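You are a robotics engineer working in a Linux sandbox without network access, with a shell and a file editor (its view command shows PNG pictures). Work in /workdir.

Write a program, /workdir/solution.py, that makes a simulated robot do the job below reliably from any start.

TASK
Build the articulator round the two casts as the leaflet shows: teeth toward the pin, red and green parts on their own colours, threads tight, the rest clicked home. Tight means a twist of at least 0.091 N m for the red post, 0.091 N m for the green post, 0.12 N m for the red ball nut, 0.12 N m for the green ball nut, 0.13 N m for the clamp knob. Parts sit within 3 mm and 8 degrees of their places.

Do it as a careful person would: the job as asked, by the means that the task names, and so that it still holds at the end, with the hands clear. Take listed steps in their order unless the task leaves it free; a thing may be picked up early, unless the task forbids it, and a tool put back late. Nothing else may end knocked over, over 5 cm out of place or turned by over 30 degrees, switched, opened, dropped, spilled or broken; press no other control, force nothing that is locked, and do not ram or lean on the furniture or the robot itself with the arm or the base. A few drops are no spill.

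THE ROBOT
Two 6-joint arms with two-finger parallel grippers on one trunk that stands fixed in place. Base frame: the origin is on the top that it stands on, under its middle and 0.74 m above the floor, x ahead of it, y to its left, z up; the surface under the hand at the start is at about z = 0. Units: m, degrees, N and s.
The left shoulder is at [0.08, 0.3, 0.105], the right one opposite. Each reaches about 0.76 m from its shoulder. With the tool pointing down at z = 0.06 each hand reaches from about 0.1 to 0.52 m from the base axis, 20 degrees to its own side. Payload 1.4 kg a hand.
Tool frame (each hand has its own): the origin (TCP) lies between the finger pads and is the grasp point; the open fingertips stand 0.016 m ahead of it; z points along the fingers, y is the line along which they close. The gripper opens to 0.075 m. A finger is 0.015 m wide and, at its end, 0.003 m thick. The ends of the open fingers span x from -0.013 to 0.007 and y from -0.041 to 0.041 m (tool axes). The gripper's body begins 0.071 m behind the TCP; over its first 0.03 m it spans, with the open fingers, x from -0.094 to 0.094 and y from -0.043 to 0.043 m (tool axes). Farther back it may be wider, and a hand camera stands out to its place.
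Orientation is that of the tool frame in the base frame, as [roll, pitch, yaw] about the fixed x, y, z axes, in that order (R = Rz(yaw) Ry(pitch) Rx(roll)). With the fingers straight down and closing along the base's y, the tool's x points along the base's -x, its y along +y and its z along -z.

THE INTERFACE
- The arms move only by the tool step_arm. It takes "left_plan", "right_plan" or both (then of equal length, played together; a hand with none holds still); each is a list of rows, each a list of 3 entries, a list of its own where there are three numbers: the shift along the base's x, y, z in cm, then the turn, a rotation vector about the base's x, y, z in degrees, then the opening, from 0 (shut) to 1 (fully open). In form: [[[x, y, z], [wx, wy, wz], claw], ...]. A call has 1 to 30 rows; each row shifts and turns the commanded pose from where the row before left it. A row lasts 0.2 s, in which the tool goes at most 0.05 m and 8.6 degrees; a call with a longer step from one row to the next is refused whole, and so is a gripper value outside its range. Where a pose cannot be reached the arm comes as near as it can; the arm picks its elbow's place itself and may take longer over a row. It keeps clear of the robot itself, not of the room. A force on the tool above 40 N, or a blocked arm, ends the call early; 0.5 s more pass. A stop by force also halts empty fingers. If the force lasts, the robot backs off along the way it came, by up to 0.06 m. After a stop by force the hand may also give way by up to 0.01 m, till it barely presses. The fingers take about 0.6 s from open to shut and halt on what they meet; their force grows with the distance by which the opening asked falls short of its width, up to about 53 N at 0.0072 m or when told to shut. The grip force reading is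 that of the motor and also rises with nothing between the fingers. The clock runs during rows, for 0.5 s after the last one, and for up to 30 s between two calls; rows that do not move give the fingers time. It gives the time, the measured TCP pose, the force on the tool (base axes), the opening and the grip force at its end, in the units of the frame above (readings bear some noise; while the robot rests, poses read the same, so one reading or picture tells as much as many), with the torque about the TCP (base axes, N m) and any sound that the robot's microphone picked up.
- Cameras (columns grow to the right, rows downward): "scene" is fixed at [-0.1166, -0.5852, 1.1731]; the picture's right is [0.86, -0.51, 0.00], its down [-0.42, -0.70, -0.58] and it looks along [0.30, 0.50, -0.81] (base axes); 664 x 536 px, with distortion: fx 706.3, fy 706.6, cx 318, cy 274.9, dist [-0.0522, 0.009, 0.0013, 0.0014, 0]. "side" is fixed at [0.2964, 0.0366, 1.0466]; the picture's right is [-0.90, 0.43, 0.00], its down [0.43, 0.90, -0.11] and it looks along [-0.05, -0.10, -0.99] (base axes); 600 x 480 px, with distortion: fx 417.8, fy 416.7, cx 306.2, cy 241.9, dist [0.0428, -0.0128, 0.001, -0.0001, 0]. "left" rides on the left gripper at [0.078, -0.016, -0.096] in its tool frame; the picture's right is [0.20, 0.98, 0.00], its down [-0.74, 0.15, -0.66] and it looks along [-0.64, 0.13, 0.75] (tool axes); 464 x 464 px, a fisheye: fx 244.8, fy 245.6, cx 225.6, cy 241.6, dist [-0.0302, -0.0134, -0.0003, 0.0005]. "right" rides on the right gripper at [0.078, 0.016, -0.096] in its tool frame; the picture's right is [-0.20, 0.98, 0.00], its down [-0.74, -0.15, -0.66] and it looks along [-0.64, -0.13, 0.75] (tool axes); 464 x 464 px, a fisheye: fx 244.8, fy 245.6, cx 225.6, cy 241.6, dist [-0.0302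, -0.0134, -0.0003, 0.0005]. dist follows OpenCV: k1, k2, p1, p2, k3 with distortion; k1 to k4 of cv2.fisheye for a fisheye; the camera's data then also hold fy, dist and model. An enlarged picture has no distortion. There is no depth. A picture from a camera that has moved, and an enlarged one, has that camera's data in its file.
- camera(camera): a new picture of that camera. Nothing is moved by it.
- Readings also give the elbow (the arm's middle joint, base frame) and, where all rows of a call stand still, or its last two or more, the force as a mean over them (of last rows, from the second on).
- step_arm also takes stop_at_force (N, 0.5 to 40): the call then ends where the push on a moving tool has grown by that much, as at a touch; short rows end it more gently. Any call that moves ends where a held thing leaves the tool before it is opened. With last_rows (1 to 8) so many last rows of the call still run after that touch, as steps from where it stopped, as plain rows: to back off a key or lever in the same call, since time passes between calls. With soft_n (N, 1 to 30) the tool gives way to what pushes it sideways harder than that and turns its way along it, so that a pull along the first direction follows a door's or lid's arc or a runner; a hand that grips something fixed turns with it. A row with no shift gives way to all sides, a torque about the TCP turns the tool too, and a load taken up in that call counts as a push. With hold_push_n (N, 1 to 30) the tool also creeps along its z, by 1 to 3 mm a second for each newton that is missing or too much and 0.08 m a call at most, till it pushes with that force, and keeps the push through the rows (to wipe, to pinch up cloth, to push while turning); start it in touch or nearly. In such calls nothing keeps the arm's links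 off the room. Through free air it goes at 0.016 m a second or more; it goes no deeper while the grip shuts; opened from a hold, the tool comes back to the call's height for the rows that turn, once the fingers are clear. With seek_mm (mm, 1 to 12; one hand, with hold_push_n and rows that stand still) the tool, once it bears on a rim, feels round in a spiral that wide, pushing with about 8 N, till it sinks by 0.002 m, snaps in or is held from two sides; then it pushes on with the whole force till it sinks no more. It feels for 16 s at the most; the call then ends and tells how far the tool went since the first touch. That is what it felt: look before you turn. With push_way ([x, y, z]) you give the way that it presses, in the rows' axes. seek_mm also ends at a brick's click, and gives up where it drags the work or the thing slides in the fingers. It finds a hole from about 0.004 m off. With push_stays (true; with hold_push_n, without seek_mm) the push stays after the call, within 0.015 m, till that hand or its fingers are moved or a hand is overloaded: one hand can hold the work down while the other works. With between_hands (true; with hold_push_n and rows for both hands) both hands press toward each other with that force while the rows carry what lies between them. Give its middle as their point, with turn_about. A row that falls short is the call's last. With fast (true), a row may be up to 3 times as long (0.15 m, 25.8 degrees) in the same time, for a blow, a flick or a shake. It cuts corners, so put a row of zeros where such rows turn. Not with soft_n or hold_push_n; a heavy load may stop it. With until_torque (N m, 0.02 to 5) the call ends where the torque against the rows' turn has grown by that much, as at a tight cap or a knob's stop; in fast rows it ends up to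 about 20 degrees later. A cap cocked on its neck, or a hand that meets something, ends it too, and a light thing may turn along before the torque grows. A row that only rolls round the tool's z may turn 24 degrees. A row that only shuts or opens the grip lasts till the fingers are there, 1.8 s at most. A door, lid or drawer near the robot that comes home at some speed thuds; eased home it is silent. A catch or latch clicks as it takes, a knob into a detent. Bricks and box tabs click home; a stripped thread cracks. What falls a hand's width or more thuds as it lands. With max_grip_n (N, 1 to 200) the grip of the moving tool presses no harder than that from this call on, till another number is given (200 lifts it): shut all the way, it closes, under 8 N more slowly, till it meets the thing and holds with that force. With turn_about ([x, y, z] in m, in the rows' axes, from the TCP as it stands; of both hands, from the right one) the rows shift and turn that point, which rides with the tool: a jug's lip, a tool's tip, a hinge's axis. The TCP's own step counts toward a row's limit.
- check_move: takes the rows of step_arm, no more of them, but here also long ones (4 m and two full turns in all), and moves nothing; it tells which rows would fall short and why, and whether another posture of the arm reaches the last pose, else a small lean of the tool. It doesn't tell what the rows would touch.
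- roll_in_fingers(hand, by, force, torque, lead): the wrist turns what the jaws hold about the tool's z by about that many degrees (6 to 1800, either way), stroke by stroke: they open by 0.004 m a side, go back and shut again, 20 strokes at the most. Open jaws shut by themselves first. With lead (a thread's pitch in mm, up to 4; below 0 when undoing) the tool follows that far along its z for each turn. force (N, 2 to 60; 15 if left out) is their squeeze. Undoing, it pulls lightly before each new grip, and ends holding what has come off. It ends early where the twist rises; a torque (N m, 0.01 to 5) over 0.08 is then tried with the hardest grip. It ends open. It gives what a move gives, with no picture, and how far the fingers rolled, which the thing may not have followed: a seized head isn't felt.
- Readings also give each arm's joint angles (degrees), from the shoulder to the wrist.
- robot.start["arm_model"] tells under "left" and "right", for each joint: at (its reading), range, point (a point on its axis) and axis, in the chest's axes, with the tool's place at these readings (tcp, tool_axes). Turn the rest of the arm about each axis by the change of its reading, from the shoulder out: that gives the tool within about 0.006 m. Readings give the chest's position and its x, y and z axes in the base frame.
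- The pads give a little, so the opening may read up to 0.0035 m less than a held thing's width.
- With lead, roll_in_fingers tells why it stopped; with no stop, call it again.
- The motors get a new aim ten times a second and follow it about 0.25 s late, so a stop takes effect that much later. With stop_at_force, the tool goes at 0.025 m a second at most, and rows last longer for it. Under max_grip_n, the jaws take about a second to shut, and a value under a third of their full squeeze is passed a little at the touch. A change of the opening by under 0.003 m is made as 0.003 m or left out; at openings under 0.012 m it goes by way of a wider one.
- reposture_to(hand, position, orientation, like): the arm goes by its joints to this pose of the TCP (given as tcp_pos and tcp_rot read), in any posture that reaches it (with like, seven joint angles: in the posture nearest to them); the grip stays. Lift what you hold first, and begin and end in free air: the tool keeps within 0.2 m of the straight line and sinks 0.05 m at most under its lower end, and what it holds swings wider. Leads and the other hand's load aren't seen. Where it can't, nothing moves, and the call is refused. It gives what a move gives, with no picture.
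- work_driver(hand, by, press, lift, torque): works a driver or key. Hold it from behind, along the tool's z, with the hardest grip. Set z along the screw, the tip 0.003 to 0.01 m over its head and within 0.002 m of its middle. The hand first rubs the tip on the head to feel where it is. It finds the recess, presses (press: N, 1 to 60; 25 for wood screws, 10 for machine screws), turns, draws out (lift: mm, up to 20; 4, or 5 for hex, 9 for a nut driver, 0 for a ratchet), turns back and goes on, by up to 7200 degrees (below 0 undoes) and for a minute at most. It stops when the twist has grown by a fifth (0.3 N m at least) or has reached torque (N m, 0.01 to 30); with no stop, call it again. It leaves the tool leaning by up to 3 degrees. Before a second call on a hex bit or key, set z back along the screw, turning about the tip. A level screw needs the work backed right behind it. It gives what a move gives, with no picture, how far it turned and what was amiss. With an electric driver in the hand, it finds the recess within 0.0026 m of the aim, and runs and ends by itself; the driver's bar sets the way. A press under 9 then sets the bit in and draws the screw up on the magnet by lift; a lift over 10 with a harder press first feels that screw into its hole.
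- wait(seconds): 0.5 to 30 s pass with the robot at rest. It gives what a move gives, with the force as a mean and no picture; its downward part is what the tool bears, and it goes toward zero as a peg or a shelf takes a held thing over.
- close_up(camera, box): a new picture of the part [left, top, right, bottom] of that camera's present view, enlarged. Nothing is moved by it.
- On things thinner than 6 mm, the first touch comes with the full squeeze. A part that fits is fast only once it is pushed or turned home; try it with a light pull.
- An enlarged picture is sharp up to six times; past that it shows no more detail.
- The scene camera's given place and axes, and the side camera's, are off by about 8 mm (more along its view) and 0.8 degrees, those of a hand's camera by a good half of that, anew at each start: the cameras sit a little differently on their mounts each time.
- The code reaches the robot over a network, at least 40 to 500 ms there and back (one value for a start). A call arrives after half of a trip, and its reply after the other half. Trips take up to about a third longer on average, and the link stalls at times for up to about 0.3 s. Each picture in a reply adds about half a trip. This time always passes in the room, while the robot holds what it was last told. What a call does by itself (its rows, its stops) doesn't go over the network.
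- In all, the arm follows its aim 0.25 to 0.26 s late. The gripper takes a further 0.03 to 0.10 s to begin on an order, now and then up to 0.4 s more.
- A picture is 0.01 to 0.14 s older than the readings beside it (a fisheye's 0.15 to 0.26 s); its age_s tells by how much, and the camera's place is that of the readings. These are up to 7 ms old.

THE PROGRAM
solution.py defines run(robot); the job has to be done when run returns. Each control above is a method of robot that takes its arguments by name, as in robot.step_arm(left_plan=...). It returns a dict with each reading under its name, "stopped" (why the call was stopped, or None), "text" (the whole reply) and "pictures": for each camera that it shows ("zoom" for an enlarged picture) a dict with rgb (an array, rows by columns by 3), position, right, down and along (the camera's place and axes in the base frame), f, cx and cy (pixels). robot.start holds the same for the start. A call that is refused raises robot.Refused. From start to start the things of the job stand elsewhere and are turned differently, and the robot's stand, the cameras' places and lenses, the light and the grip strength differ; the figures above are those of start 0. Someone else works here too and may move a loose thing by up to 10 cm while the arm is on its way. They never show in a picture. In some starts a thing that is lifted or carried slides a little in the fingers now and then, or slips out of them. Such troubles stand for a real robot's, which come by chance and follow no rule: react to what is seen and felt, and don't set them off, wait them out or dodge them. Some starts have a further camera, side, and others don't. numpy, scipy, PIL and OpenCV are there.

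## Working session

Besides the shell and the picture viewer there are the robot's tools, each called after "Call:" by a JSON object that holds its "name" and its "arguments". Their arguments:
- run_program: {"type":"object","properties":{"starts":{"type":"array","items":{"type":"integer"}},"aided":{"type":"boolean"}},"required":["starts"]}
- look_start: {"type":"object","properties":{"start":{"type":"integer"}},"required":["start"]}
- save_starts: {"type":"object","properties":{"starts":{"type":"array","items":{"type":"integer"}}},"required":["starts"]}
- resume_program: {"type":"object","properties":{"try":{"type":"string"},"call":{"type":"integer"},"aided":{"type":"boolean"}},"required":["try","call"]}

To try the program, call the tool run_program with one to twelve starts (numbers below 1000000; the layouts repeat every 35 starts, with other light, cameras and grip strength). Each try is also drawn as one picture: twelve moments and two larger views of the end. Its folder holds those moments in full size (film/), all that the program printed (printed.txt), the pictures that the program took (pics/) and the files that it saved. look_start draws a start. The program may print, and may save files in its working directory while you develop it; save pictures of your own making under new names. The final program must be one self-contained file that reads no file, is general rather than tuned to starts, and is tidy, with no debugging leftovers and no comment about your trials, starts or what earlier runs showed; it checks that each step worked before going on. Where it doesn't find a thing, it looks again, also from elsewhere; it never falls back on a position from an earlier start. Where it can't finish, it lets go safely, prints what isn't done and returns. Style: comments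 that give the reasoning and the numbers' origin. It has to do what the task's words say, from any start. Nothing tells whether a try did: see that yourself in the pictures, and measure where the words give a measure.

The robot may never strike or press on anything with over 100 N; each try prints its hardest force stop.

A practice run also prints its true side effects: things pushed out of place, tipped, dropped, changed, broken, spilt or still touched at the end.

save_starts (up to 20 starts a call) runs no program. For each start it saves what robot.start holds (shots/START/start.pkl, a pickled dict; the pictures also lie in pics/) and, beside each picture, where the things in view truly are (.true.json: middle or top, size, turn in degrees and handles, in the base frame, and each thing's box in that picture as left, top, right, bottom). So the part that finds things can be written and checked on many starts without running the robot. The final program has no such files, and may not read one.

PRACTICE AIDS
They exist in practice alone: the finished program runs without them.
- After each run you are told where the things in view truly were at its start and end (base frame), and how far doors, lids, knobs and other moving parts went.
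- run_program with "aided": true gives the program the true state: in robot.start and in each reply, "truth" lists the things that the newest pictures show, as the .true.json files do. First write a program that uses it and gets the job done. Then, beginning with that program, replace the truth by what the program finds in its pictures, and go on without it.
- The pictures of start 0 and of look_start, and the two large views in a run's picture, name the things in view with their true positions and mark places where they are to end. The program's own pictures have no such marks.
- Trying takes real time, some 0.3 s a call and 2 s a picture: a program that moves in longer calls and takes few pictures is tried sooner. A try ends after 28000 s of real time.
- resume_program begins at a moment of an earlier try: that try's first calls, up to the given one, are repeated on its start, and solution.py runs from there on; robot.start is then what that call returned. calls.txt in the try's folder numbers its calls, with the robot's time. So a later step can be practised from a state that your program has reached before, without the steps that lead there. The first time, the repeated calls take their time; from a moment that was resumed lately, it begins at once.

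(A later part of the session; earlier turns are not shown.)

Call:
{"name": "run_program", "arguments": {"starts": [20], "aided": true}}

```text
start 20: the program ran to its end; ended at 153 s after 138 calls; force stops 0; side effects: none; picture: runs/016_start20/film.png
truly, at the start (base frame, m): lower articulator frame middle [0.218, -0.023, 0.014], turned -98.0 degrees; black mounting plate middle [0.148, 0.153, 0.007], turned 148.0 degrees; yellow lower cast middle [-0.014, 0.152, 0.017], turned -15.0 degrees; blue upper cast middle [0.24, -0.185, 0.021], turned 109.0 degrees; orange mounting plate middle [0.054, -0.137, 0.015], turned 156.0 degrees; cross bar middle [0.405, -0.06, 0.004], turned -12.0 degrees; upper articulator frame middle [0.337, 0.158, 0.01], turned -6.0 degrees; guide pin middle [0.364, -0.304, 0.061], turned -90.0 degrees; pin table middle [0.393, -0.031, 0.005], turned -119.0 degrees; red post middle [0.364, -0.136, 0.05], turned -90.0 degrees; green post middle [0.364, -0.178, 0.05], turned -90.0 degrees; red ball nut middle [0.459, -0.264, 0.009], turned 139.0 degrees; green ball nut middle [0.436, -0.171, 0.009], turned -177.0 degrees; clamp knob middle [0.151, -0.251, 0.007], turned 129.0 degrees; joint cap middle [0.238, -0.259, 0.006], turned 161.0 degrees; joint cap middle [0.406, -0.101, 0.006], turned 59.0 degrees
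truly, at the end (base frame, m): lower articulator frame middle [0.228, -0.022, 0.014], turned -115.0 degrees; black mounting plate middle [0.148, 0.153, 0.007], turned 148.0 degrees; yellow lower cast middle [-0.014, 0.152, 0.017], turned -15.0 degrees; blue upper cast middle [0.24, -0.185, 0.021], turned 109.0 degrees; orange mounting plate middle [0.054, -0.137, 0.015], turned 156.0 degrees; cross bar middle [0.405, -0.06, 0.004], turned -12.0 degrees; upper articulator frame middle [0.337, 0.158, 0.01], turned -6.0 degrees; guide pin middle [0.364, -0.304, 0.061], turned -90.0 degrees; pin table middle [0.393, -0.031, 0.005], turned -119.0 degrees; red post middle [0.305, -0.002, 0.056], turned -93.0 degrees; green post middle [0.365, -0.178, 0.05], turned -90.0 degrees; red ball nut middle [0.459, -0.264, 0.009], turned 139.0 degrees; green ball nut middle [0.436, -0.171, 0.009], turned -177.0 degrees; clamp knob middle [0.151, -0.251, 0.007], turned 129.0 degrees; joint cap middle [0.238, -0.259, 0.006], turned 161.0 degrees; joint cap middle [0.406, -0.101, 0.006], turned 59.0 degrees
]
  real 1.7 sim 1.3 180 M [0.11, 0.07, 0.41] F [7.5 8.4 1.5] [-0.26, -1.89, 1.28, 0.96, -0.39, 2.81] [(array([222., -15.,  14.]), -102.0), (array([292.,  22.,  56.]), -80.0)]
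  real 1.6 sim 1.3 183 M [0.18, -0.05, 0.32] F [6.9 6.5 1.9] [-0.25, -1.78, 1.1, 1.16, -0.45, 2.92] [(array([222., -15.,  14.]), -102.0), (array([292.,  22.,  56.]), -80.0)]
  real 1.6 sim 1.3 186 M [0.07, 0.02, 0.27] F [7.4 8.4 2.8] [-0.15, -1.92, 1.31, 0.93, -0.41, 2.4] [(array([222., -15.,  14.]), -102.0), (array([292.,  22.,  56.]), -80.0)]
go t=130 p [ 199.6 -130.   127.6] err [-0.4 -0.  -2.4] [-0.3  0.5  0.1] F [2.9 6.  3.1] w 40.5
go t=132 p [ 200.  -129.4   48.5] err [-0.   0.6 -1.5] [-0.3  0.2 -0.3] F [-0.8  0.4  3. ] w 40.5
reposture 0.8000000000000114 [ 0.1 -0.1 -0.  -0.  -0.1 -0. ] [ 1.  -0.1  0.9] [0.01, 0.02, 0.02]
go t=135 p [ 199.2 -130.7   18.7] err [-0.8 -0.7 -1.3] [-0.2  0.3  0.1] F [-1.2  2.6  6.8] w 0.0
-1 [ 199.1 -130.2   18.9] [0.94, 1.63, 4.12] [-0.1, 0.04, 0.0] [-0.1, 0.2, 0.71, -1.27, 0.04, 0.03]
-5 [ 198.8 -130.3   18.7] [1.52, 1.76, 7.29] [-0.14, 0.02, 0.02] [-0.15, 0.66, 1.19, -2.21, 0.05, 0.09]
-9 [ 199.  -130.5   18.4] [1.53, 2.7, 10.9] [-0.22, -0.05, -0.03] [-0.07, 1.09, 1.69, -3.13, 0.05, 0.06]
-13 [ 198.8 -130.3   18.2] [1.83, 2.04, 14.13] [-0.25, -0.05, 0.02] [-0.13, 1.54, 2.21, -4.07, 0.04, 0.0]
-17 [ 198.5 -130.3   18.1] [2.31, 2.57, 17.22] [-0.25, 0.02, 0.05] [-0.24, 2.23, 2.53, -4.88, -0.03, -0.0]
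-21 [ 198.8 -130.6   17.8] [1.53, 2.05, 20.52] [-0.29, -0.06, 0.0] [-0.13, 2.71, 2.99, -5.8, -0.03, 0.0]
-25 [ 198.6 -130.4   17.4] [1.21, 1.38, 24.68] [-0.32, -0.05, 0.01] [-0.17, 3.3, 3.35, -6.62, 0.04, 0.07]
-29 [ 197.5 -131.6   16. ] [0.82, 1.0, 26.79] [-0.34, -0.08, 0.01] [-0.19, 3.83, 3.44, -7.43, 0.01, -0.05]
-33 [ 197.1 -131.8   15.4] [0.58, 0.25, 30.07] [-0.38, -0.1, 0.01] [-0.2, 4.32, 3.81, -8.37, 0.04, -0.07]
-37 [ 196.7 -132.2   13.9] [0.41, 0.45, 31.33] [-0.34, -0.15, -0.01] [-0.19, 4.54, 4.18, -9.26, 0.05, -0.05]
-32 [ 197.3 -131.9   15.5] [-0.09, -0.28, 29.27] [-0.34, -0.15, -0.02] [-0.18, 4.27, 3.65, -8.06, 0.01, -0.04]
-24 [ 198.7 -130.6   17.2] [0.59, 0.55, 24.23] [-0.33, -0.08, -0.02] [-0.11, 3.37, 3.0, -6.11, 0.06, 0.03]
-16 [ 199.  -130.6   17.8] [0.34, 0.75, 17.69] [-0.23, -0.1, -0.02] [-0.06, 2.38, 2.1, -4.26, 0.06, 0.08]
-8 [ 199.1 -130.6   18.3] [0.11, 0.62, 11.26] [-0.09, -0.1, -0.01] [-0.04, 1.48, 1.11, -2.39, 0.06, 0.09]
0 [ 198.5 -130.5   19.1] [-0.25, -0.49, 4.14] [0.02, -0.09, 0.02] [-0.17, 0.75, 0.03, -0.61, 0.06, 0.07]
```

```bash
cd /workdir && tail -n +31 $(ls -d runs/* | tail -1)/printed.txt | sed 's/array//g;s/  see \[[^]]*\] su ...//' | head -42
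```

```text
  TRUE red post [286.  19.  60.] -77.0 0 [20. 99.]

156.2023429686344 -46.18730966991234
  real 6.1 sim 6.7 
  REJECT
post in tool [-5.2  0.4 -2.3] gap 4.91 [(([216., -13.,  14.]), -105.0), (([288.,  19.,  59.]), 95.0)]
  real 5.8 sim 6.9 
  REJECT
post in tool [-4.9  3.4 -2.7] gap 4.91 [(([218., -13.,  14.]), -103.0), (([289.,  22.,  59.]), -96.0)]
  real 6.3 sim 6.9 
  REJECT
post in tool [-5.   2.5 -3.6] gap 4.91 [(([219., -14.,  14.]), -103.0), (([290.,  21.,  58.]), 71.0)]
  real 6.2 sim 6.9 
  REJECT
post in tool [-5.5  3.1 -4. ] gap 4.91 [(([221., -14.,  14.]), -103.0), (([292.,  21.,  58.]), -108.0)]
  real 5.7 sim 7.0 
  REJECT
post in tool [-4.6  3.7 -4.5] gap 4.91 [(([222., -15.,  14.]), -103.0), (([293.,  20.,  57.]), 71.0)]
  real 6.5 sim 7.0 
  REJECT
post in tool [-4.4  4.5 -5.1] gap 4.91 [(([223., -15.,  14.]), -103.0), (([293.,  20.,  57.]), -109.0)]
  real 6.3 sim 6.9 
  REJECT
post in tool [-5.1  3.  -5.7] gap 4.91 [(([223., -15.,  14.]), -103.0), (([294.,  20.,  56.]), 72.0)]
  real 1.4 sim 1.1 15 M [0.16, -0.19, 0.09] F [-4.2 -7.8 -0.9] [-0.23, 0.47, -1.71, 2.83, -0.62, 2.41] [(([223., -15.,  14.]), -103.0), (([293.,  20.,  57.]), 59.0)]
  real 1.4 sim 1.3 30 M [0.05, -0.07, 0.1] F [-4.2 -8.  -0.2] [-0.37, 0.61, -1.77, 2.9, -0.62, 2.36] [(([222., -15.,  14.]), -102.0), (([292.,  21.,  57.]), 44.0)]
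  real 1.3 sim 1.3 45 M [0.03, -0.08, 0.13] F [-4.1 -7.9 -0.2] [-0.31, 0.32, -1.38, 2.52, -0.46, 2.34] [(([222., -15.,  14.]), -102.0), (([292.,  21.,  57.]), 29.0)]
  real 1.5 sim 1.3 60 M [0.15, -0.05, 0.14] F [-5.3 -9.   0.8] [-0.36, 0.73, -1.77, 2.78, -0.46, 2.2] [(([222., -15.,  14.]), -102.0), (([292.,  21.,  57.]), 14.0)]
  real 1.4 sim 1.2 75 M [0.15, 0.02, 0.09] F [-6.9 -8.6 -0.4] [-0.31, 0.55, -1.55, 2.59, -0.34, 2.28] [(([222., -15.,  14.]), -102.0), (([292.,  21.,  57.]), -1.0)]
  real 1.3 sim 1.3 90 M [0.21, 0.02, 0.11] F [-6.5 -9.2 -0.5] [-0.25, 0.71, -1.76, 2.77, -0.1, 2.27] [(([222., -15.,  14.]), -102.0), (([292.,  21.,  57.]), -15.0)]
  real 1.7 sim 1.5 105 M [-0.04, 0.29, 0.13] F [ 3.7  4.7 -0.2] [-0.18, -1.17, 0.72, 0.87, -0.1, 1.57] [(([222., -15.,  14.]), -102.0), (([292.,  21.,  57.]), -31.0)]
  real 1.4 sim 1.3 120 M [0.27, 0.0, 0.13] F [6.1 7.8 0.5] [-0.16, -1.51, 0.9, 0.94, 0.03, 2.28] [(([222., -15.,  14.]), -102.0), (([292.,  22.,  56.]), -45.0)]
  real 1.6 sim 1.3 135 M [0.28, -0.03, 0.17] F [6.8 7.9 0.9] [-0.21, -1.84, 1.34, 0.63, -0.03, 2.42] [(([222., -15.,  14.]), -102.0), (([292.,  22.,  56.]), -59.0)]
  real 1.8 sim 1.5 150 M [0.17, 0.17, 0.26] F [8.  7.8 1.4] [-0.31, -1.6, 0.95, 1.08, -0.26, 2.12] [(([222., -15.,  14.]), -102.0), (([292.,  22.,  56.]), -73.0)]
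  real 1.6 sim 1.2 153 M [0.04, 0.08, 0.26] F [7.8 8.5 2.4] [-0.24, -1.61, 0.95, 1.1, -0.22, 2.18] [(([222., -15.,  14.]), -102.0), (([292.,  22.,  56.]), -74.0)]
  real 1.6 sim 1.3 156 M [-0.05, 0.05, 0.28] F [6.8 8.8 2.1] [-0.23, -1.43, 0.68, 1.37, -0.21, 1.98] [(([222., -15.,  14.]), -102.0), (([292.,  22.,  56.]), -77.0)]
  real 1.7 sim 1.3 159 M [-0.02, 0.11, 0.27] F [7.4 8.3 1.7] [-0.28, -1.47, 0.74, 1.36, -0.31, 2.13] [(([222., -15.,  14.]), -102.0), (([292.,  22.,  56.]), -79.0)]
  real 1.7 sim 1.3 162 M [0.01, 0.08, 0.37] F [7.5 8.5 1. ] [-0.28, -1.61, 0.95, 1.25, -0.31, 2.52] [(([222., -15.,  14.]), -102.0), (([292.,  22.,  56.]), -80.0)]
  real 1.7 sim 1.3 165 M [0.01, 0.12, 0.49] F [8.6 8.6 1.3] [-0.21, -1.49, 0.75, 1.51, -0.28, 2.89] [(([222., -15.,  14.]), -102.0), (([292.,  22.,  56.]), -80.0)]
  real 1.8 sim 1.3 168 M [0.2, -0.01, 0.53] F [6.7 8.  1. ] [-0.3, -1.8, 1.23, 1.13, -0.35, 3.7] [(([222., -15.,  14.]), -102.0), (([292.,  22.,  56.]), -80.0)]
  real 1.8 sim 1.2 171 M [0.17, 0.08, 0.57] F [8.  7.7 1.6] [-0.31, -1.97, 1.46, 0.91, -0.3, 3.88] [(([222., -15.,  14.]), -102.0), (([292.,  22.,  56.]), -80.0)]
  real 1.6 sim 1.3 174 M [0.24, -0.04, 0.5] F [6.6 6.8 1.4] [-0.35, -1.94, 1.41, 0.96, -0.39, 3.94] [(([222., -15.,  14.]), -102.0), (([292.,  22.,  56.]), -80.0)]
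```

```bash
cd /workdir; ls; wc -l src/*.py dev/*.py; ls runs | tail -20
```

```text
dev
pics
runs
shots
solution.py
src
start0
tmp
    13 src/00_head.py
    68 src/10_geom.py
    75 src/20_kin.py
   148 src/30_shape.py
   157 src/32_parts.py
   170 src/36_belief.py
   262 src/40_view.py
    52 src/44_camera.py
   100 src/50_arm.py
     4 dev/build.py
    23 dev/cal1.py
    29 dev/cal3.py
    24 dev/cam.py
  1045 dev/core.py
    28 dev/dbg.py
    34 dev/ds.py
    55 dev/exp.py
    20 dev/fg1.py
    18 dev/fr1.py
    18 dev/kinfit.py
    11 dev/lay.py
     6 dev/lay1.py
    21 dev/leaf.py
    11 dev/mont.py
    21 dev/orth.py
     7 dev/sf1.py
    20 dev/sf2.py
    39 dev/sf3.py
    17 dev/sf4.py
    12 dev/sf5.py
    16 dev/sf6.py
    56 dev/shapefit.py
    83 dev/simple.py
    14 dev/v1.py
  2677 total
003_start0
004_start0
005_start0
006_start20
006_start6
007_start28
007_start63
008_start20
009_start20
010_start20
011_start28
012_start20
013_start11
013_start24
013_start34
014_start20
015_start20
016_start20
```

```bash
cd /workdir; cat src/00_head.py src/10_geom.py src/20_kin.py src/30_shape.py
```

```text
"""Builds the dental articulator of the leaflet with two soft arms."""
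import math

import cv2
import numpy as np
from scipy import ndimage
from scipy.spatial import ConvexHull
from scipy.spatial.transform import Rotation

MM = 0.001
DEG = math.pi / 180
X, Y, Z = np.eye(3)


# ======================================================================================
# Poses. A pose is a 4 x 4 matrix; lengths are metres and angles radians.
# ======================================================================================

def unit(v):
    v = np.asarray(v, float)
    return v / np.maximum(np.linalg.norm(v, axis=-1, keepdims=True), 1e-12)


def rot(vector):
    """Rotation matrix of a rotation vector."""
    return cv2.Rodrigues(np.asarray(vector, float))[0]


def rotvec(matrix):
    return Rotation.from_matrix(matrix[:3, :3]).as_rotvec()


def pose(place=(0, 0, 0), rotation=None):
    T = np.eye(4)
    T[:3, 3] = place
    if rotation is not None:
        T[:3, :3] = rotation
    return T


def inv(T):
    return pose(-T[:3, :3].T @ T[:3, 3], T[:3, :3].T)


def apply(T, points):
    return np.asarray(points, float) @ T[:3, :3].T + T[:3, 3]


def shifted(T, shift):
    return pose(T[:3, 3] + shift, T[:3, :3])


def nudged(T, step):
    """T shifted by step[:3] and turned about its own origin by step[3:], both in outer axes."""
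    return pose(T[:3, 3] + step[:3], rot(step[3:]) @ T[:3, :3])


def difference(A, B):
    """The step that nudges B onto A."""
    return np.r_[A[:3, 3] - B[:3, 3], rotvec(A[:3, :3] @ B[:3, :3].T)]


def angle_between(a, b):
    return math.atan2(np.linalg.norm(np.cross(a, b)), np.dot(a, b))


def swing(a, b):
    """The smallest rotation that takes direction a to direction b."""
    axis = np.cross(a, b)
    if np.linalg.norm(axis) < 1e-9:
        axis = np.cross(a, X if abs(a[0]) < 0.9 else Y)
    return rot(unit(axis) * angle_between(a, b))


def yaw_of(T):
    return math.atan2(T[1, 0], T[0, 0])


def wrapped(angle):
    return (angle + math.pi) % (2 * math.pi) - math.pi


# ======================================================================================
# Arm geometry, worked out from the joint axes in robot.start["arm_model"]. The left arm is the
# mirror image of the right one, so its joints 1, 5 and 6 are counted the other way round here.
# ======================================================================================

SIDES = ("left", "right")
ARM_BASE = {"left": np.array([0.06, 0.3, 0.105]), "right": np.array([0.06, -0.3, 0.105])}
SHOULDER_OUT, UPPER_ARM, FOREARM, WRIST = 0.02, 0.264, 0.25224, 0.074
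FOREARM_KINK = 13.76 * DEG
TCP_FROM_WRIST = np.array([0.044, 0.0, 0.1663])        # the fingers stand beside the roll axis
JOINT_LOW = np.array([-148, -88, 2, -88, -88, -118]) * DEG
JOINT_HIGH = np.array([148, 118, 175, 88, 88, 118]) * DEG
TOOL_DOWN = np.diag([-1.0, 1.0, -1.0])


def link_frames(side, q):
    """Poses of the upper arm, forearm, wrist link, wrist centre and tool."""
    turn = rot(Z * q[0])
    place = ARM_BASE[side] + turn @ (SHOULDER_OUT * X)
    frames = []
    for lean, length in ((q[1], UPPER_ARM), (q[1] + q[2] - FOREARM_KINK, FOREARM),
                         (q[1] + q[2] + q[3], WRIST)):
        axes = turn @ rot(Y * lean)
        frames.append(pose(place, axes))
        place = place + axes[:, 2] * length
    axes = axes @ rot(X * q[4])
    frames.append(pose(place, axes))
    axes = axes @ rot(Z * q[5])
    return frames + [pose(place + axes @ TCP_FROM_WRIST, axes)]


def forward(side, q):
    return link_frames(side, q)[-1]


def jacobian(side, q):
    """Shift and turn of the TCP for a turn of each joint."""
    upper, fore, wrist, centre, tool = link_frames(side, q)
    points = np.array([ARM_BASE[side]] + [T[:3, 3] for T in (upper, fore, wrist, centre, centre)])
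    axes = np.array([Z, upper[:3, 1], upper[:3, 1], upper[:3, 1], centre[:3, 0], centre[:3, 2]])
    return np.vstack([np.cross(axes, tool[:3, 3] - points).T, axes.T])


def inverse(side, T):
    """Joint angles (elbow up) for one tool pose or a stack of them; NaN beyond the arm's length."""
    R = T[..., :3, :3]
    w = T[..., :3, 3] - R @ TCP_FROM_WRIST - ARM_BASE[side]
    q1 = np.arctan2(w[..., 1], w[..., 0])
    c, s = np.cos(q1)[..., None], np.sin(q1)[..., None]
    out, across = c * R[..., 0, :] + s * R[..., 1, :], c * R[..., 1, :] - s * R[..., 0, :]
    lean = np.arctan2(out[..., 2], R[..., 2, 2]) % (2 * math.pi)
    r = np.hypot(w[..., 0], w[..., 1]) - SHOULDER_OUT - WRIST * np.sin(lean)
    h = w[..., 2] - WRIST * np.cos(lean)
    with np.errstate(invalid="ignore"):
        bend = np.arccos((r * r + h * h - UPPER_ARM ** 2 - FOREARM ** 2) / (2 * UPPER_ARM * FOREARM))
    q2 = np.arctan2(r, h) - np.arctan2(FOREARM * np.sin(bend), UPPER_ARM + FOREARM * np.cos(bend))
    q3 = bend + FOREARM_KINK
    return np.stack([q1, q2, q3, lean - q2 - q3, -np.arcsin(np.clip(across[..., 2], -1, 1)),
                     np.arctan2(across[..., 0], across[..., 1])], -1)


def joint_room(q):
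    """How far the tightest joint is from its end; negative for a pose out of reach."""
    return np.nan_to_num(np.minimum(q - JOINT_LOW, JOINT_HIGH - q).min(-1), nan=-1.0)


def weight_torques(q):
    """What the arm's weight adds to the torques of joints 2 to 4 (N m) over that in the middle of the
    bench. The masses (1.4, 1.0 and 1.45 kg) are guesses from the links' sizes; only ratios matter."""
    upper, fore, hand = np.sin([q[1], q[1] + q[2] - FOREARM_KINK, q[1] + q[2] + q[3]])
    fourth = 1.45 * 0.09 * hand
    third = fourth + (0.13 + 1.45 * FOREARM) * fore
    return 9.81 * np.array([third + (1.4 * 0.13 + 2.45 * UPPER_ARM) * upper, third, fourth]) - (7.0, 4.7, 0.0)


# ======================================================================================
# Shapes: edges to look for in pictures, and convex pieces that hide things and collide.
# ======================================================================================

# Colour classes. NONE stands for whatever lies behind a part, ANY for a surface of no fixed look.
NONE, ANY, BLUE, RED, GREEN, ORANGE, YELLOW, WOOD, BLACK, WHITE, STEEL = range(11)
# Hue, its half width (degrees) and the least saturation of the painted classes, from close-ups.
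PAINTS = {BLUE: (213, 24, 0.17), RED: (358, 16, 0.30), GREEN: (138, 32, 0.25),
          ORANGE: (19, 11, 0.33), YELLOW: (46, 12, 0.28), WOOD: (30, 14, 0.17)}
EDGE_STEP = 1.0                                         # mm between two samples of an edge


def mirrored(half):
    """A whole outline, anticlockwise, from its right half listed front to back."""
    return list(half) + [(-x, y) for x, y in reversed(half)]


def octagon(half_x, half_y, cut):
    return mirrored([(half_x - cut, -half_y), (half_x, cut - half_y), (half_x, half_y - cut),
                     (half_x - cut, half_y)])


def circle(radius, count):
    angles = np.arange(count) * 2 * math.pi / count
    return radius * np.c_[np.cos(angles), np.sin(angles)]


def at_height(outline, z):
    return np.c_[np.asarray(outline, float), np.full(len(outline), z)]


class Shape:
    """Built in millimetres by the methods below, then turned to metres by finish()."""

    def __init__(self):
        self.points, self.tangents = [], []
        self.cones, self.balls = [], []                 # their outlines depend on the viewpoint
        self.corners, self.colours = [], []             # one entry for each convex piece

    def piece(self, corners, colour):
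        self.corners.append(np.asarray(corners, float))
        self.colours.append(colour)

    def edge(self, a, b):
        length = np.linalg.norm(b - a)
        count = max(1, round(length / EDGE_STEP))
        self.points.append(a + np.outer((np.arange(count) + 0.5) / count, b - a))
        self.tangents.append(np.tile((b - a) / length, (count, 1)))

    def loop(self, corners):
        for a, b in zip(corners, np.roll(corners, -1, 0)):
            self.edge(a, b)

    def ring(self, radius, z, at=(0, 0)):
        around = circle(1, max(12, round(2 * math.pi * radius / EDGE_STEP)))
        self.points.append(at_height(around * radius + at, z))
        self.tangents.append(at_height(around[:, ::-1] * (-1, 1), 0))

    def slab(self, outline, low, high, colour, convex=None, top=None):
        """An upright prism. convex lists corner numbers that cut a hollow outline into convex
        pieces; top is the outline of the upper face where the walls lean."""
        under, over = at_height(outline, low), at_height(outline if top is None else top, high)
        self.loop(under)
        self.loop(over)
        for a, b in zip(under, over):
            self.edge(a, b)
        for numbers in convex or [list(range(len(outline)))]:
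            self.piece(np.r_[under[numbers], over[numbers]], colour)

    def lathe(self, profile, colour, at=(0, 0)):
        """A convex solid of revolution through the (radius, z) points of profile."""
        for radius, z in profile:
            self.ring(radius, z, at)
        self.cones += [(*at, *a, *b) for a, b in zip(profile, profile[1:])]
        sides = 20 if max(radius for radius, _ in profile) > 5 else 10
        self.piece(np.vstack([at_height(circle(radius, sides) + at, z) for radius, z in profile]), colour)

    def peg(self, radius, low, high, at=(0, 0), colour=STEEL, chamfer=1.0):
        self.lathe([(radius, low), (radius, high - chamfer), (radius - chamfer, high)], colour, at)

    def ball(self, radius, z, colour):
        self.balls.append((0, 0, z, radius))
        self.piece(np.vstack([at_height(circle(radius * math.cos(a), 12), z + radius * math.sin(a))
                              for a in np.radians([-75, -45, -15, 15, 45, 75])]), colour)

    def spot(self, radius, z, at=(0, 0), colour=ANY):
        """A painted disc or the mouth of a hole in a level face."""
        self.ring(radius, z, at)
        self.piece(np.vstack([at_height(circle(radius, 12) + at, z + d) for d in (-0.05, 0.05)]), colour)

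    def finish(self):
        self.points = np.vstack(self.points) * MM
        self.tangents = np.vstack(self.tangents)
        self.cones = np.reshape(self.cones, (-1, 6)) * MM
        self.balls = np.reshape(self.balls, (-1, 4)) * MM
        self.corners = [corners * MM for corners in self.corners]
        self.colours = np.array(self.colours)
        planes = []
        for corners in self.corners:
            faces = ConvexHull(corners).equations
            planes.append(faces[np.unique(faces.round(5) + 0.0, axis=0, return_index=True)[1]])
        self.planes = np.vstack(planes).astype(np.float32)
        self.first_plane = np.cumsum([0] + [len(p) for p in planes[:-1]])
        everything = np.vstack(self.corners)
        self.hull = everything[ConvexHull(everything).vertices]
        self.low, self.high = everything.min(0), everything.max(0)
        self.middle = (self.low + self.high) / 2
        self.radius = np.linalg.norm(self.hull - self.middle, axis=1).max()
        return self

    def outline(self, eye):
        """Points and directions of all edges, with the limbs of round pieces as seen from eye."""
        points, tangents = [self.points], [self.tangents]
        for x, y, r0, z0, r1, z1 in self.cones:
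            slope = (r1 - r0) / (z1 - z0)
            cosine = (r0 + slope * (eye[2] - z0)) / max(math.hypot(eye[0] - x, eye[1] - y), 1e-9)
            count = round(abs(z1 - z0) / (EDGE_STEP * MM))
            if abs(cosine) < 1 and count > 1:
                for sign in (-1, 1):
                    angle = math.atan2(eye[1] - y, eye[0] - x) + sign * math.acos(cosine)
                    c, s = math.cos(angle), math.sin(angle)
                    a, b = np.array([[x + r0 * c, y + r0 * s, z0], [x + r1 * c, y + r1 * s, z1]])
                    points.append(a + np.outer((np.arange(count) + 0.5) / count, b - a))
                    tangents.append(np.tile(unit(b - a), (count, 1)))
        for *centre, radius in self.balls:
            sight = eye - centre
            sine = radius / np.linalg.norm(sight)
            axes, around = swing(Z, unit(sight)), circle(1, 36)
            points.append(centre + radius * at_height(around * math.sqrt(1 - sine ** 2), sine) @ axes.T)
            tangents.append(at_height(around[:, ::-1] * (-1, 1), 0) @ axes.T)
        return np.vstack(points), np.vstack(tangents)

    def cast(self, eye, rays):
        """For each ray eye + t * ray, the t at which it first meets the shape (or inf), and the piece."""
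        closing = self.planes[:, :3] @ rays.T.astype(np.float32)
        closing[closing == 0] = 1e-12
        t = -(self.planes[:, :3] @ eye + self.planes[:, 3]).astype(np.float32)[:, None] / closing
        enter = np.maximum.reduceat(np.where(closing < 0, t, -np.inf), self.first_plane)
        leave = np.minimum.reduceat(np.where(closing > 0, t, np.inf), self.first_plane)
        enter[(enter >= leave) | (enter < 0)] = np.inf
        return enter.min(0), enter.argmin(0)

    def distance(self, points):
        """Signed distance of points from the shape; it errs on the near side beyond corners."""
        heights = self.planes[:, :3] @ points.T.astype(np.float32) + self.planes[:, 3:]
        return np.maximum.reduceat(heights, self.first_plane).min(0)
```

```bash
cd /workdir; cat src/32_parts.py src/36_belief.py
```

```text
# The parts, measured in enlarged pictures by fitting these very shapes to their edges. Each has z up as
# it sits in the articulator, its origin in its lowest face, x toward green and y toward the hinge.

T_SHAPE = [[0, 1, 2, 7, 8, 9], [2, 3, 4, 5, 6, 7]]      # the two convex pieces of a frame's outline
CAST_OUTLINE = mirrored([(10, -27), (23.3, -17.3), (29.7, -3.3), (29.7, 21), (23.2, 27)])


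def lower_frame():
    s = Shape()
    s.slab(mirrored([(16, -80), (36, -30), (36, 28), (64, 40), (64, 70)]), 3.4, 15.5, BLUE, convex=T_SHAPE)
    for x, colour in ((-1, RED), (1, GREEN)):
        s.spot(11.5, 15.5, (50 * x, 56), colour)
        s.peg(3, 15.5, 27, (50 * x, 56))
        s.peg(2.5, 15.5, 23, (21 * x, 0))
    s.peg(4, 15.5, 21.7, (0, -64), chamfer=1.5)
    return s.finish()


def post(colour):
    s = Shape()
    s.lathe([(8, 0), (8, 61.4), (7.4, 62)], colour)
    s.peg(3, 62, 79)
    s.spot(3.3, 0)
    return s.finish()


def cross_bar():
    s = Shape()
    s.slab(octagon(62, 9.9, 4.9), 0, 7.8, STEEL)
    for x in (-50, 50):
        s.spot(3.5, 7.8, (x, 0))
    return s.finish()


def ball_nut(colour):
    s = Shape()
    s.lathe([(8.85, 0), (8.85, 11), (7.7, 12)], colour)
    s.ball(6, 18.2, STEEL)
    s.spot(3.1, 0)
    return s.finish()


def black_plate():
    s = Shape()
    s.slab(octagon(29, 25, 8), 0, 7.9, BLACK)
    s.slab(octagon(10, 14, 2.8), 7.9, 13, BLACK, top=octagon(8.8, 12.8, 2.8))
    for x in (-21, 21):
        s.spot(3.1, 7.9, (x, 0))
    return s.finish()


def pin_table():
    s = Shape()
    s.lathe([(14, 1.8), (14, 9.3), (13.4, 9.9)], WHITE)
    s.piece(np.vstack([at_height(circle(11, 12), z) for z in (0, 1.8)]), ANY)
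    s.spot(4.5, 0)
    return s.finish()


def horseshoe(s, colour, foot, shoulder, crown):
    """Gum and teeth. Only the foot of the gum is a crisp edge."""
    gum = ([(0, -25), (13.5, -21.5), (23, -11), (28.7, 5), (28.7, 23)],
           [(0, -5.5), (3, -5.5), (6, -5.5), (13, 7), (17, 24.5)])
    teeth = ([(0, -20), (11, -17), (19, -8), (24, 4), (25, 16)], [(0, -16), (8, -13), (14, -6), (18, 5), (19, 17)])
    for side in (-1, 1):
        for k in range(4):
            s.piece(np.vstack([at_height(np.multiply(line[k:k + 2], (side, 1)), z)
                               for lines, z in ((gum, foot), (gum, shoulder), (teeth, crown)) for line in lines]), colour)
    return at_height(mirrored(gum[0] + gum[1][::-1])[:-1], foot)


def lower_cast():
    s = Shape()
    s.slab(CAST_OUTLINE, 0, 10.5, WHITE)
    s.loop(np.delete(horseshoe(s, YELLOW, 10.5, 19, 32.5), 9, 0))
    return s.finish()


def upper_cast():
    s = Shape()
    s.slab(CAST_OUTLINE, 22.8, 36.7, WHITE)
    s.slab(octagon(9.8, 14.2, 2.5), 36.7, 42, WHITE, top=octagon(8.8, 13.1, 2.5))
    horseshoe(s, BLUE, 22.8, 13, 0)
    return s.finish()


def orange_plate():
    s = Shape()
    s.slab(octagon(29, 25, 7.9), 0, 7.9, ORANGE)
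    s.peg(3, 7.9, 30)
    s.peg(2.5, 7.9, 15, (0, -17))
    return s.finish()


def upper_frame():
    s = Shape()
    s.slab(mirrored([(11, -75), (20, -26), (20, 28), (64, 42), (64, 70)]), 0, 12.9, BLUE, convex=T_SHAPE)
    for x in (-50, 50):
        s.peg(4, 12.9, 18.8, (x, 56), chamfer=1.5)
    s.peg(2.5, 12.9, 19.8, (0, 46))
    for radius, y in ((3.5, 0), (3, -17), (4.4, -64)):
        s.spot(radius, 12.9, (0, y))
    return s.finish()


def guide_pin():
    s = Shape()
    s.lathe([(1, 0), (3, 4), (3, 89.2)], STEEL)
    s.lathe([(6.9, 89.2), (6.9, 103)], YELLOW)
    return s.finish()


def clamp_knob():
    s = Shape()
    s.lathe([(12.8, 0.8), (12.8, 12.3), (11.5, 14)], BLACK)
    s.spot(3.1, 0)
    return s.finish()


def support_pin():
    s = Shape()
    s.lathe([(6, 0), (6, 32)], STEEL)
    s.lathe([(6.5, 32), (6.5, 37.2), (3.9, 40.2)], BLACK)
    s.spot(3.3, 0)
    return s.finish()


def joint_cap():
    s = Shape()
    s.lathe([(11, 0), (11, 8.2), (8.5, 10.8)], YELLOW)
    s.spot(4.6, 0)
    return s.finish()


def rack():
    """The loose board that the posts and the guide pin stand in; the red post is at its origin."""
    s = Shape()
    s.slab(np.add(octagon(101.8, 44, 4), (84.3, -24.4)), 0, 10, WOOD)
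    s.slab(np.add(octagon(11, 11, 3), (168, 0)), 10, 40.5, WOOD)
    s.lathe([(2.2, 10), (2.2, 18)], WOOD, (126, 0))
    return s.finish()


def finger(way):
    """In tool axes, with its gripping face at y = 0 and its back toward way times y."""
    s = Shape()
    sections = [np.array([[6.5, inner, z], [6.5, outer, z], [heel, outer, z], [heel, inner, z]]) * (1, way, 1)
                for z, inner, outer, heel in ((16, 0, 2.75, -4.5), (2.5, 0, 5.15, -16.8), (-11.3, 0.85, 7.65, -29.3),
                                              (-39, 2.5, 19.2, -54.6), (-53, 3.4, 25, -95))]
    s.loop(sections[0])
    for a, b in zip(sections, sections[1:]):
        s.piece(np.r_[a, b], BLACK)
        for k in (0, 1) if b is sections[-1] else (0, 1, 3):
            s.edge(a[k], b[k])
    return s.finish()


# ======================================================================================
# What is believed about the arms, the cameras and the parts: one extended Kalman filter. The
# readings are off by degrees, so every picture of a part also calibrates the arm that took it.
# A twist is (speed at the base origin, turn), so that a point p moves by speed + turn x p.
# ======================================================================================

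def skew(v):
    return np.array([[0, -v[2], v[1]], [v[2], 0, -v[0]], [-v[1], v[0], 0]])


def twist_from_step(T):
    """Turns a step of pose T, as nudged() takes it, into a twist."""
    matrix = np.eye(6)
    matrix[:3, 3:] = skew(T[:3, 3])
    return matrix


class Node:
    """A pose within its parent's."""

    def __init__(self, value, parent=None):
        self.value, self.parent = value, parent

    @property
    def T(self):
        return self.value if self.parent is None else self.parent.T @ self.value

    def changed(self, value, step):
        return nudged(value, step)

    def twists(self):
        """The twist that each of its own unknowns gives it."""
        outer = np.eye(3) if self.parent is None else self.parent.T[:3, :3]
        return twist_from_step(self.T) @ np.kron(np.eye(2), outer)


class Body(Node):
    def __init__(self, shape, value, parent=None):
        super().__init__(value, parent)
        self.shape = shape


class Wrist(Node):
    """The true tool pose of an arm. Its unknowns are six joint offsets, six amounts of play, and
    how far joints 2 to 4 sag under the arm's weight (radians per N m)."""

    # The offsets are the task's "2 to 6 degrees"; play and sag were measured against a fixed part.
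    PLAY = np.array([0.16, 0.1, 0.12, 0.1, 0.1, 0.16]) * DEG
    SPREAD = np.r_[np.array([1.2, 1.2, 1.5, 2.0, 1.5, 3.0]) * DEG, PLAY, np.array([0.1, 0.25, 0.4]) * DEG]

    def __init__(self, side, reading):
        super().__init__(np.r_[np.zeros(12), np.array([0.05, 0.3, 0.3]) * DEG])
        self.side, self.reading = side, reading
        self.cache = None, None, None

    def error(self, reading):
        """True joint angles less the read ones."""
        error = self.value[:6] + self.value[6:12]
        error[1:4] += self.value[12:] * weight_torques(reading)
        return error

    @property
    def q(self):
        return self.reading + self.error(self.reading)

    @property
    def T(self):
        if self.cache[0] is not self.value or self.cache[1] is not self.reading:
            self.cache = self.value, self.reading, forward(self.side, self.q)
        return self.cache[2]

    def changed(self, value, step):
        return value + step

    def twists(self):
        joints = twist_from_step(self.T) @ jacobian(self.side, self.q)
        return np.c_[joints, joints, joints[:, 1:4] * weight_torques(self.reading)]


class Belief:
    """Evidence is first proposed, which moves the nodes, and then either accepted or rejected."""

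    def __init__(self):
        self.slots, self.covariance = {}, np.zeros((0, 0))
        self.before = self.step = self.after = None

    def add(self, node, spread):
        """Takes a node in, or forgets all that was known of it; spread are standard deviations."""
        if node not in self.slots:
            count = len(self.covariance)
            self.slots[node] = slice(count, count + len(spread))
            self.covariance = np.pad(self.covariance, (0, len(spread)))
        self.covariance[self.slots[node]] = self.covariance[:, self.slots[node]] = 0
        self.loosen(node, spread)

    def loosen(self, node, spread):
        spread = np.asarray(spread, float)
        self.covariance[self.slots[node], self.slots[node]] += np.diag(spread ** 2) if spread.ndim == 1 else spread

    def twists(self, node):
        """The twist that each unknown gives a node."""
        matrix = np.zeros((6, len(self.covariance)))
        while node is not None:
            if node in self.slots:
                matrix[:, self.slots[node]] = node.twists()
            node = node.parent
        return matrix

    def doubt(self, node, against=None, point=None):
        """Covariance of the shift (at point) and turn of a node as seen from another."""
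        rows = np.linalg.inv(twist_from_step(node.T if point is None else pose(point))) @ (
            self.twists(node) - self.twists(against))
        return rows @ self.covariance @ rows.T

    def hand_over(self, node, parent):
        """Gives a node another parent, leaving it where it is."""
        relative, T = self.twists(node) - self.twists(parent), node.T
        node.parent, node.value = parent, T if parent is None else inv(parent.T) @ T
        change = np.eye(len(self.covariance))
        change[self.slots[node]] = np.linalg.solve(node.twists(), relative)
        self.covariance = change @ self.covariance @ change.T

    def move_arm(self, wrist, reading):
        """A joint that has turned by a degree or so has taken up its play anew."""
        kept = np.exp(-np.abs(reading - wrist.reading) / (1.0 * DEG) - 0.03)
        scale = np.ones(len(self.covariance))
        scale[self.slots[wrist]][6:12] = kept
        self.covariance *= np.outer(scale, scale)
        self.loosen(wrist, np.r_[np.zeros(6), wrist.PLAY * np.sqrt(1 - kept ** 2), np.zeros(3)])
        wrist.value, wrist.reading = wrist.value * scale[self.slots[wrist]], reading

    def propose(self, evidence):
        """One Gauss-Newton step. Each item of evidence holds the rows that make a measured quantity
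        of the unknowns, its information matrix, and that matrix times what the quantity lacks."""
        count = len(self.covariance)
        if self.before is None:
            self.before, self.step = {node: node.value for node in self.slots}, np.zeros(count)
        information, pull = np.zeros((count, count)), np.zeros(count)
        for rows, weight, lack in evidence:
            information += rows.T @ weight @ rows
            pull += rows.T @ lack
        used = np.flatnonzero(information.any(0))
        information, reach = information[np.ix_(used, used)], self.covariance[:, used]
        gain = reach @ np.linalg.inv(np.eye(len(used)) + information @ reach[used])
        self.step = gain @ (pull[used] + information @ self.step[used])
        self.after = gain @ information, reach
        for node, slot in self.slots.items():
            if self.step[slot].any() or node.value is not self.before[node]:
                node.value = node.changed(self.before[node], self.step[slot])

    def surprise(self):
        """By how many standard deviations the proposal moves the unknown that it moves most."""
        return np.abs(self.step / np.sqrt(np.diag(self.covariance) + 1e-14)).max()

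    def accept(self):
        covariance = self.covariance - self.after[0] @ self.after[1].T
        self.covariance, self.before = (covariance + covariance.T) / 2, None

    def reject(self):
        for node, value in (self.before or {}).items():
            node.value = value
        self.before = None

    def state(self, node, point, direction, lack, spread, against=None):
        """Accepts as known that a point of a node lies farther along a direction by lack."""
        row = np.r_[direction, np.cross(point, direction)] @ (self.twists(node) - self.twists(against))
        self.propose([(row[None], np.array([[spread ** -2.0]]), np.array([lack * spread ** -2.0]))])
        self.accept()
```

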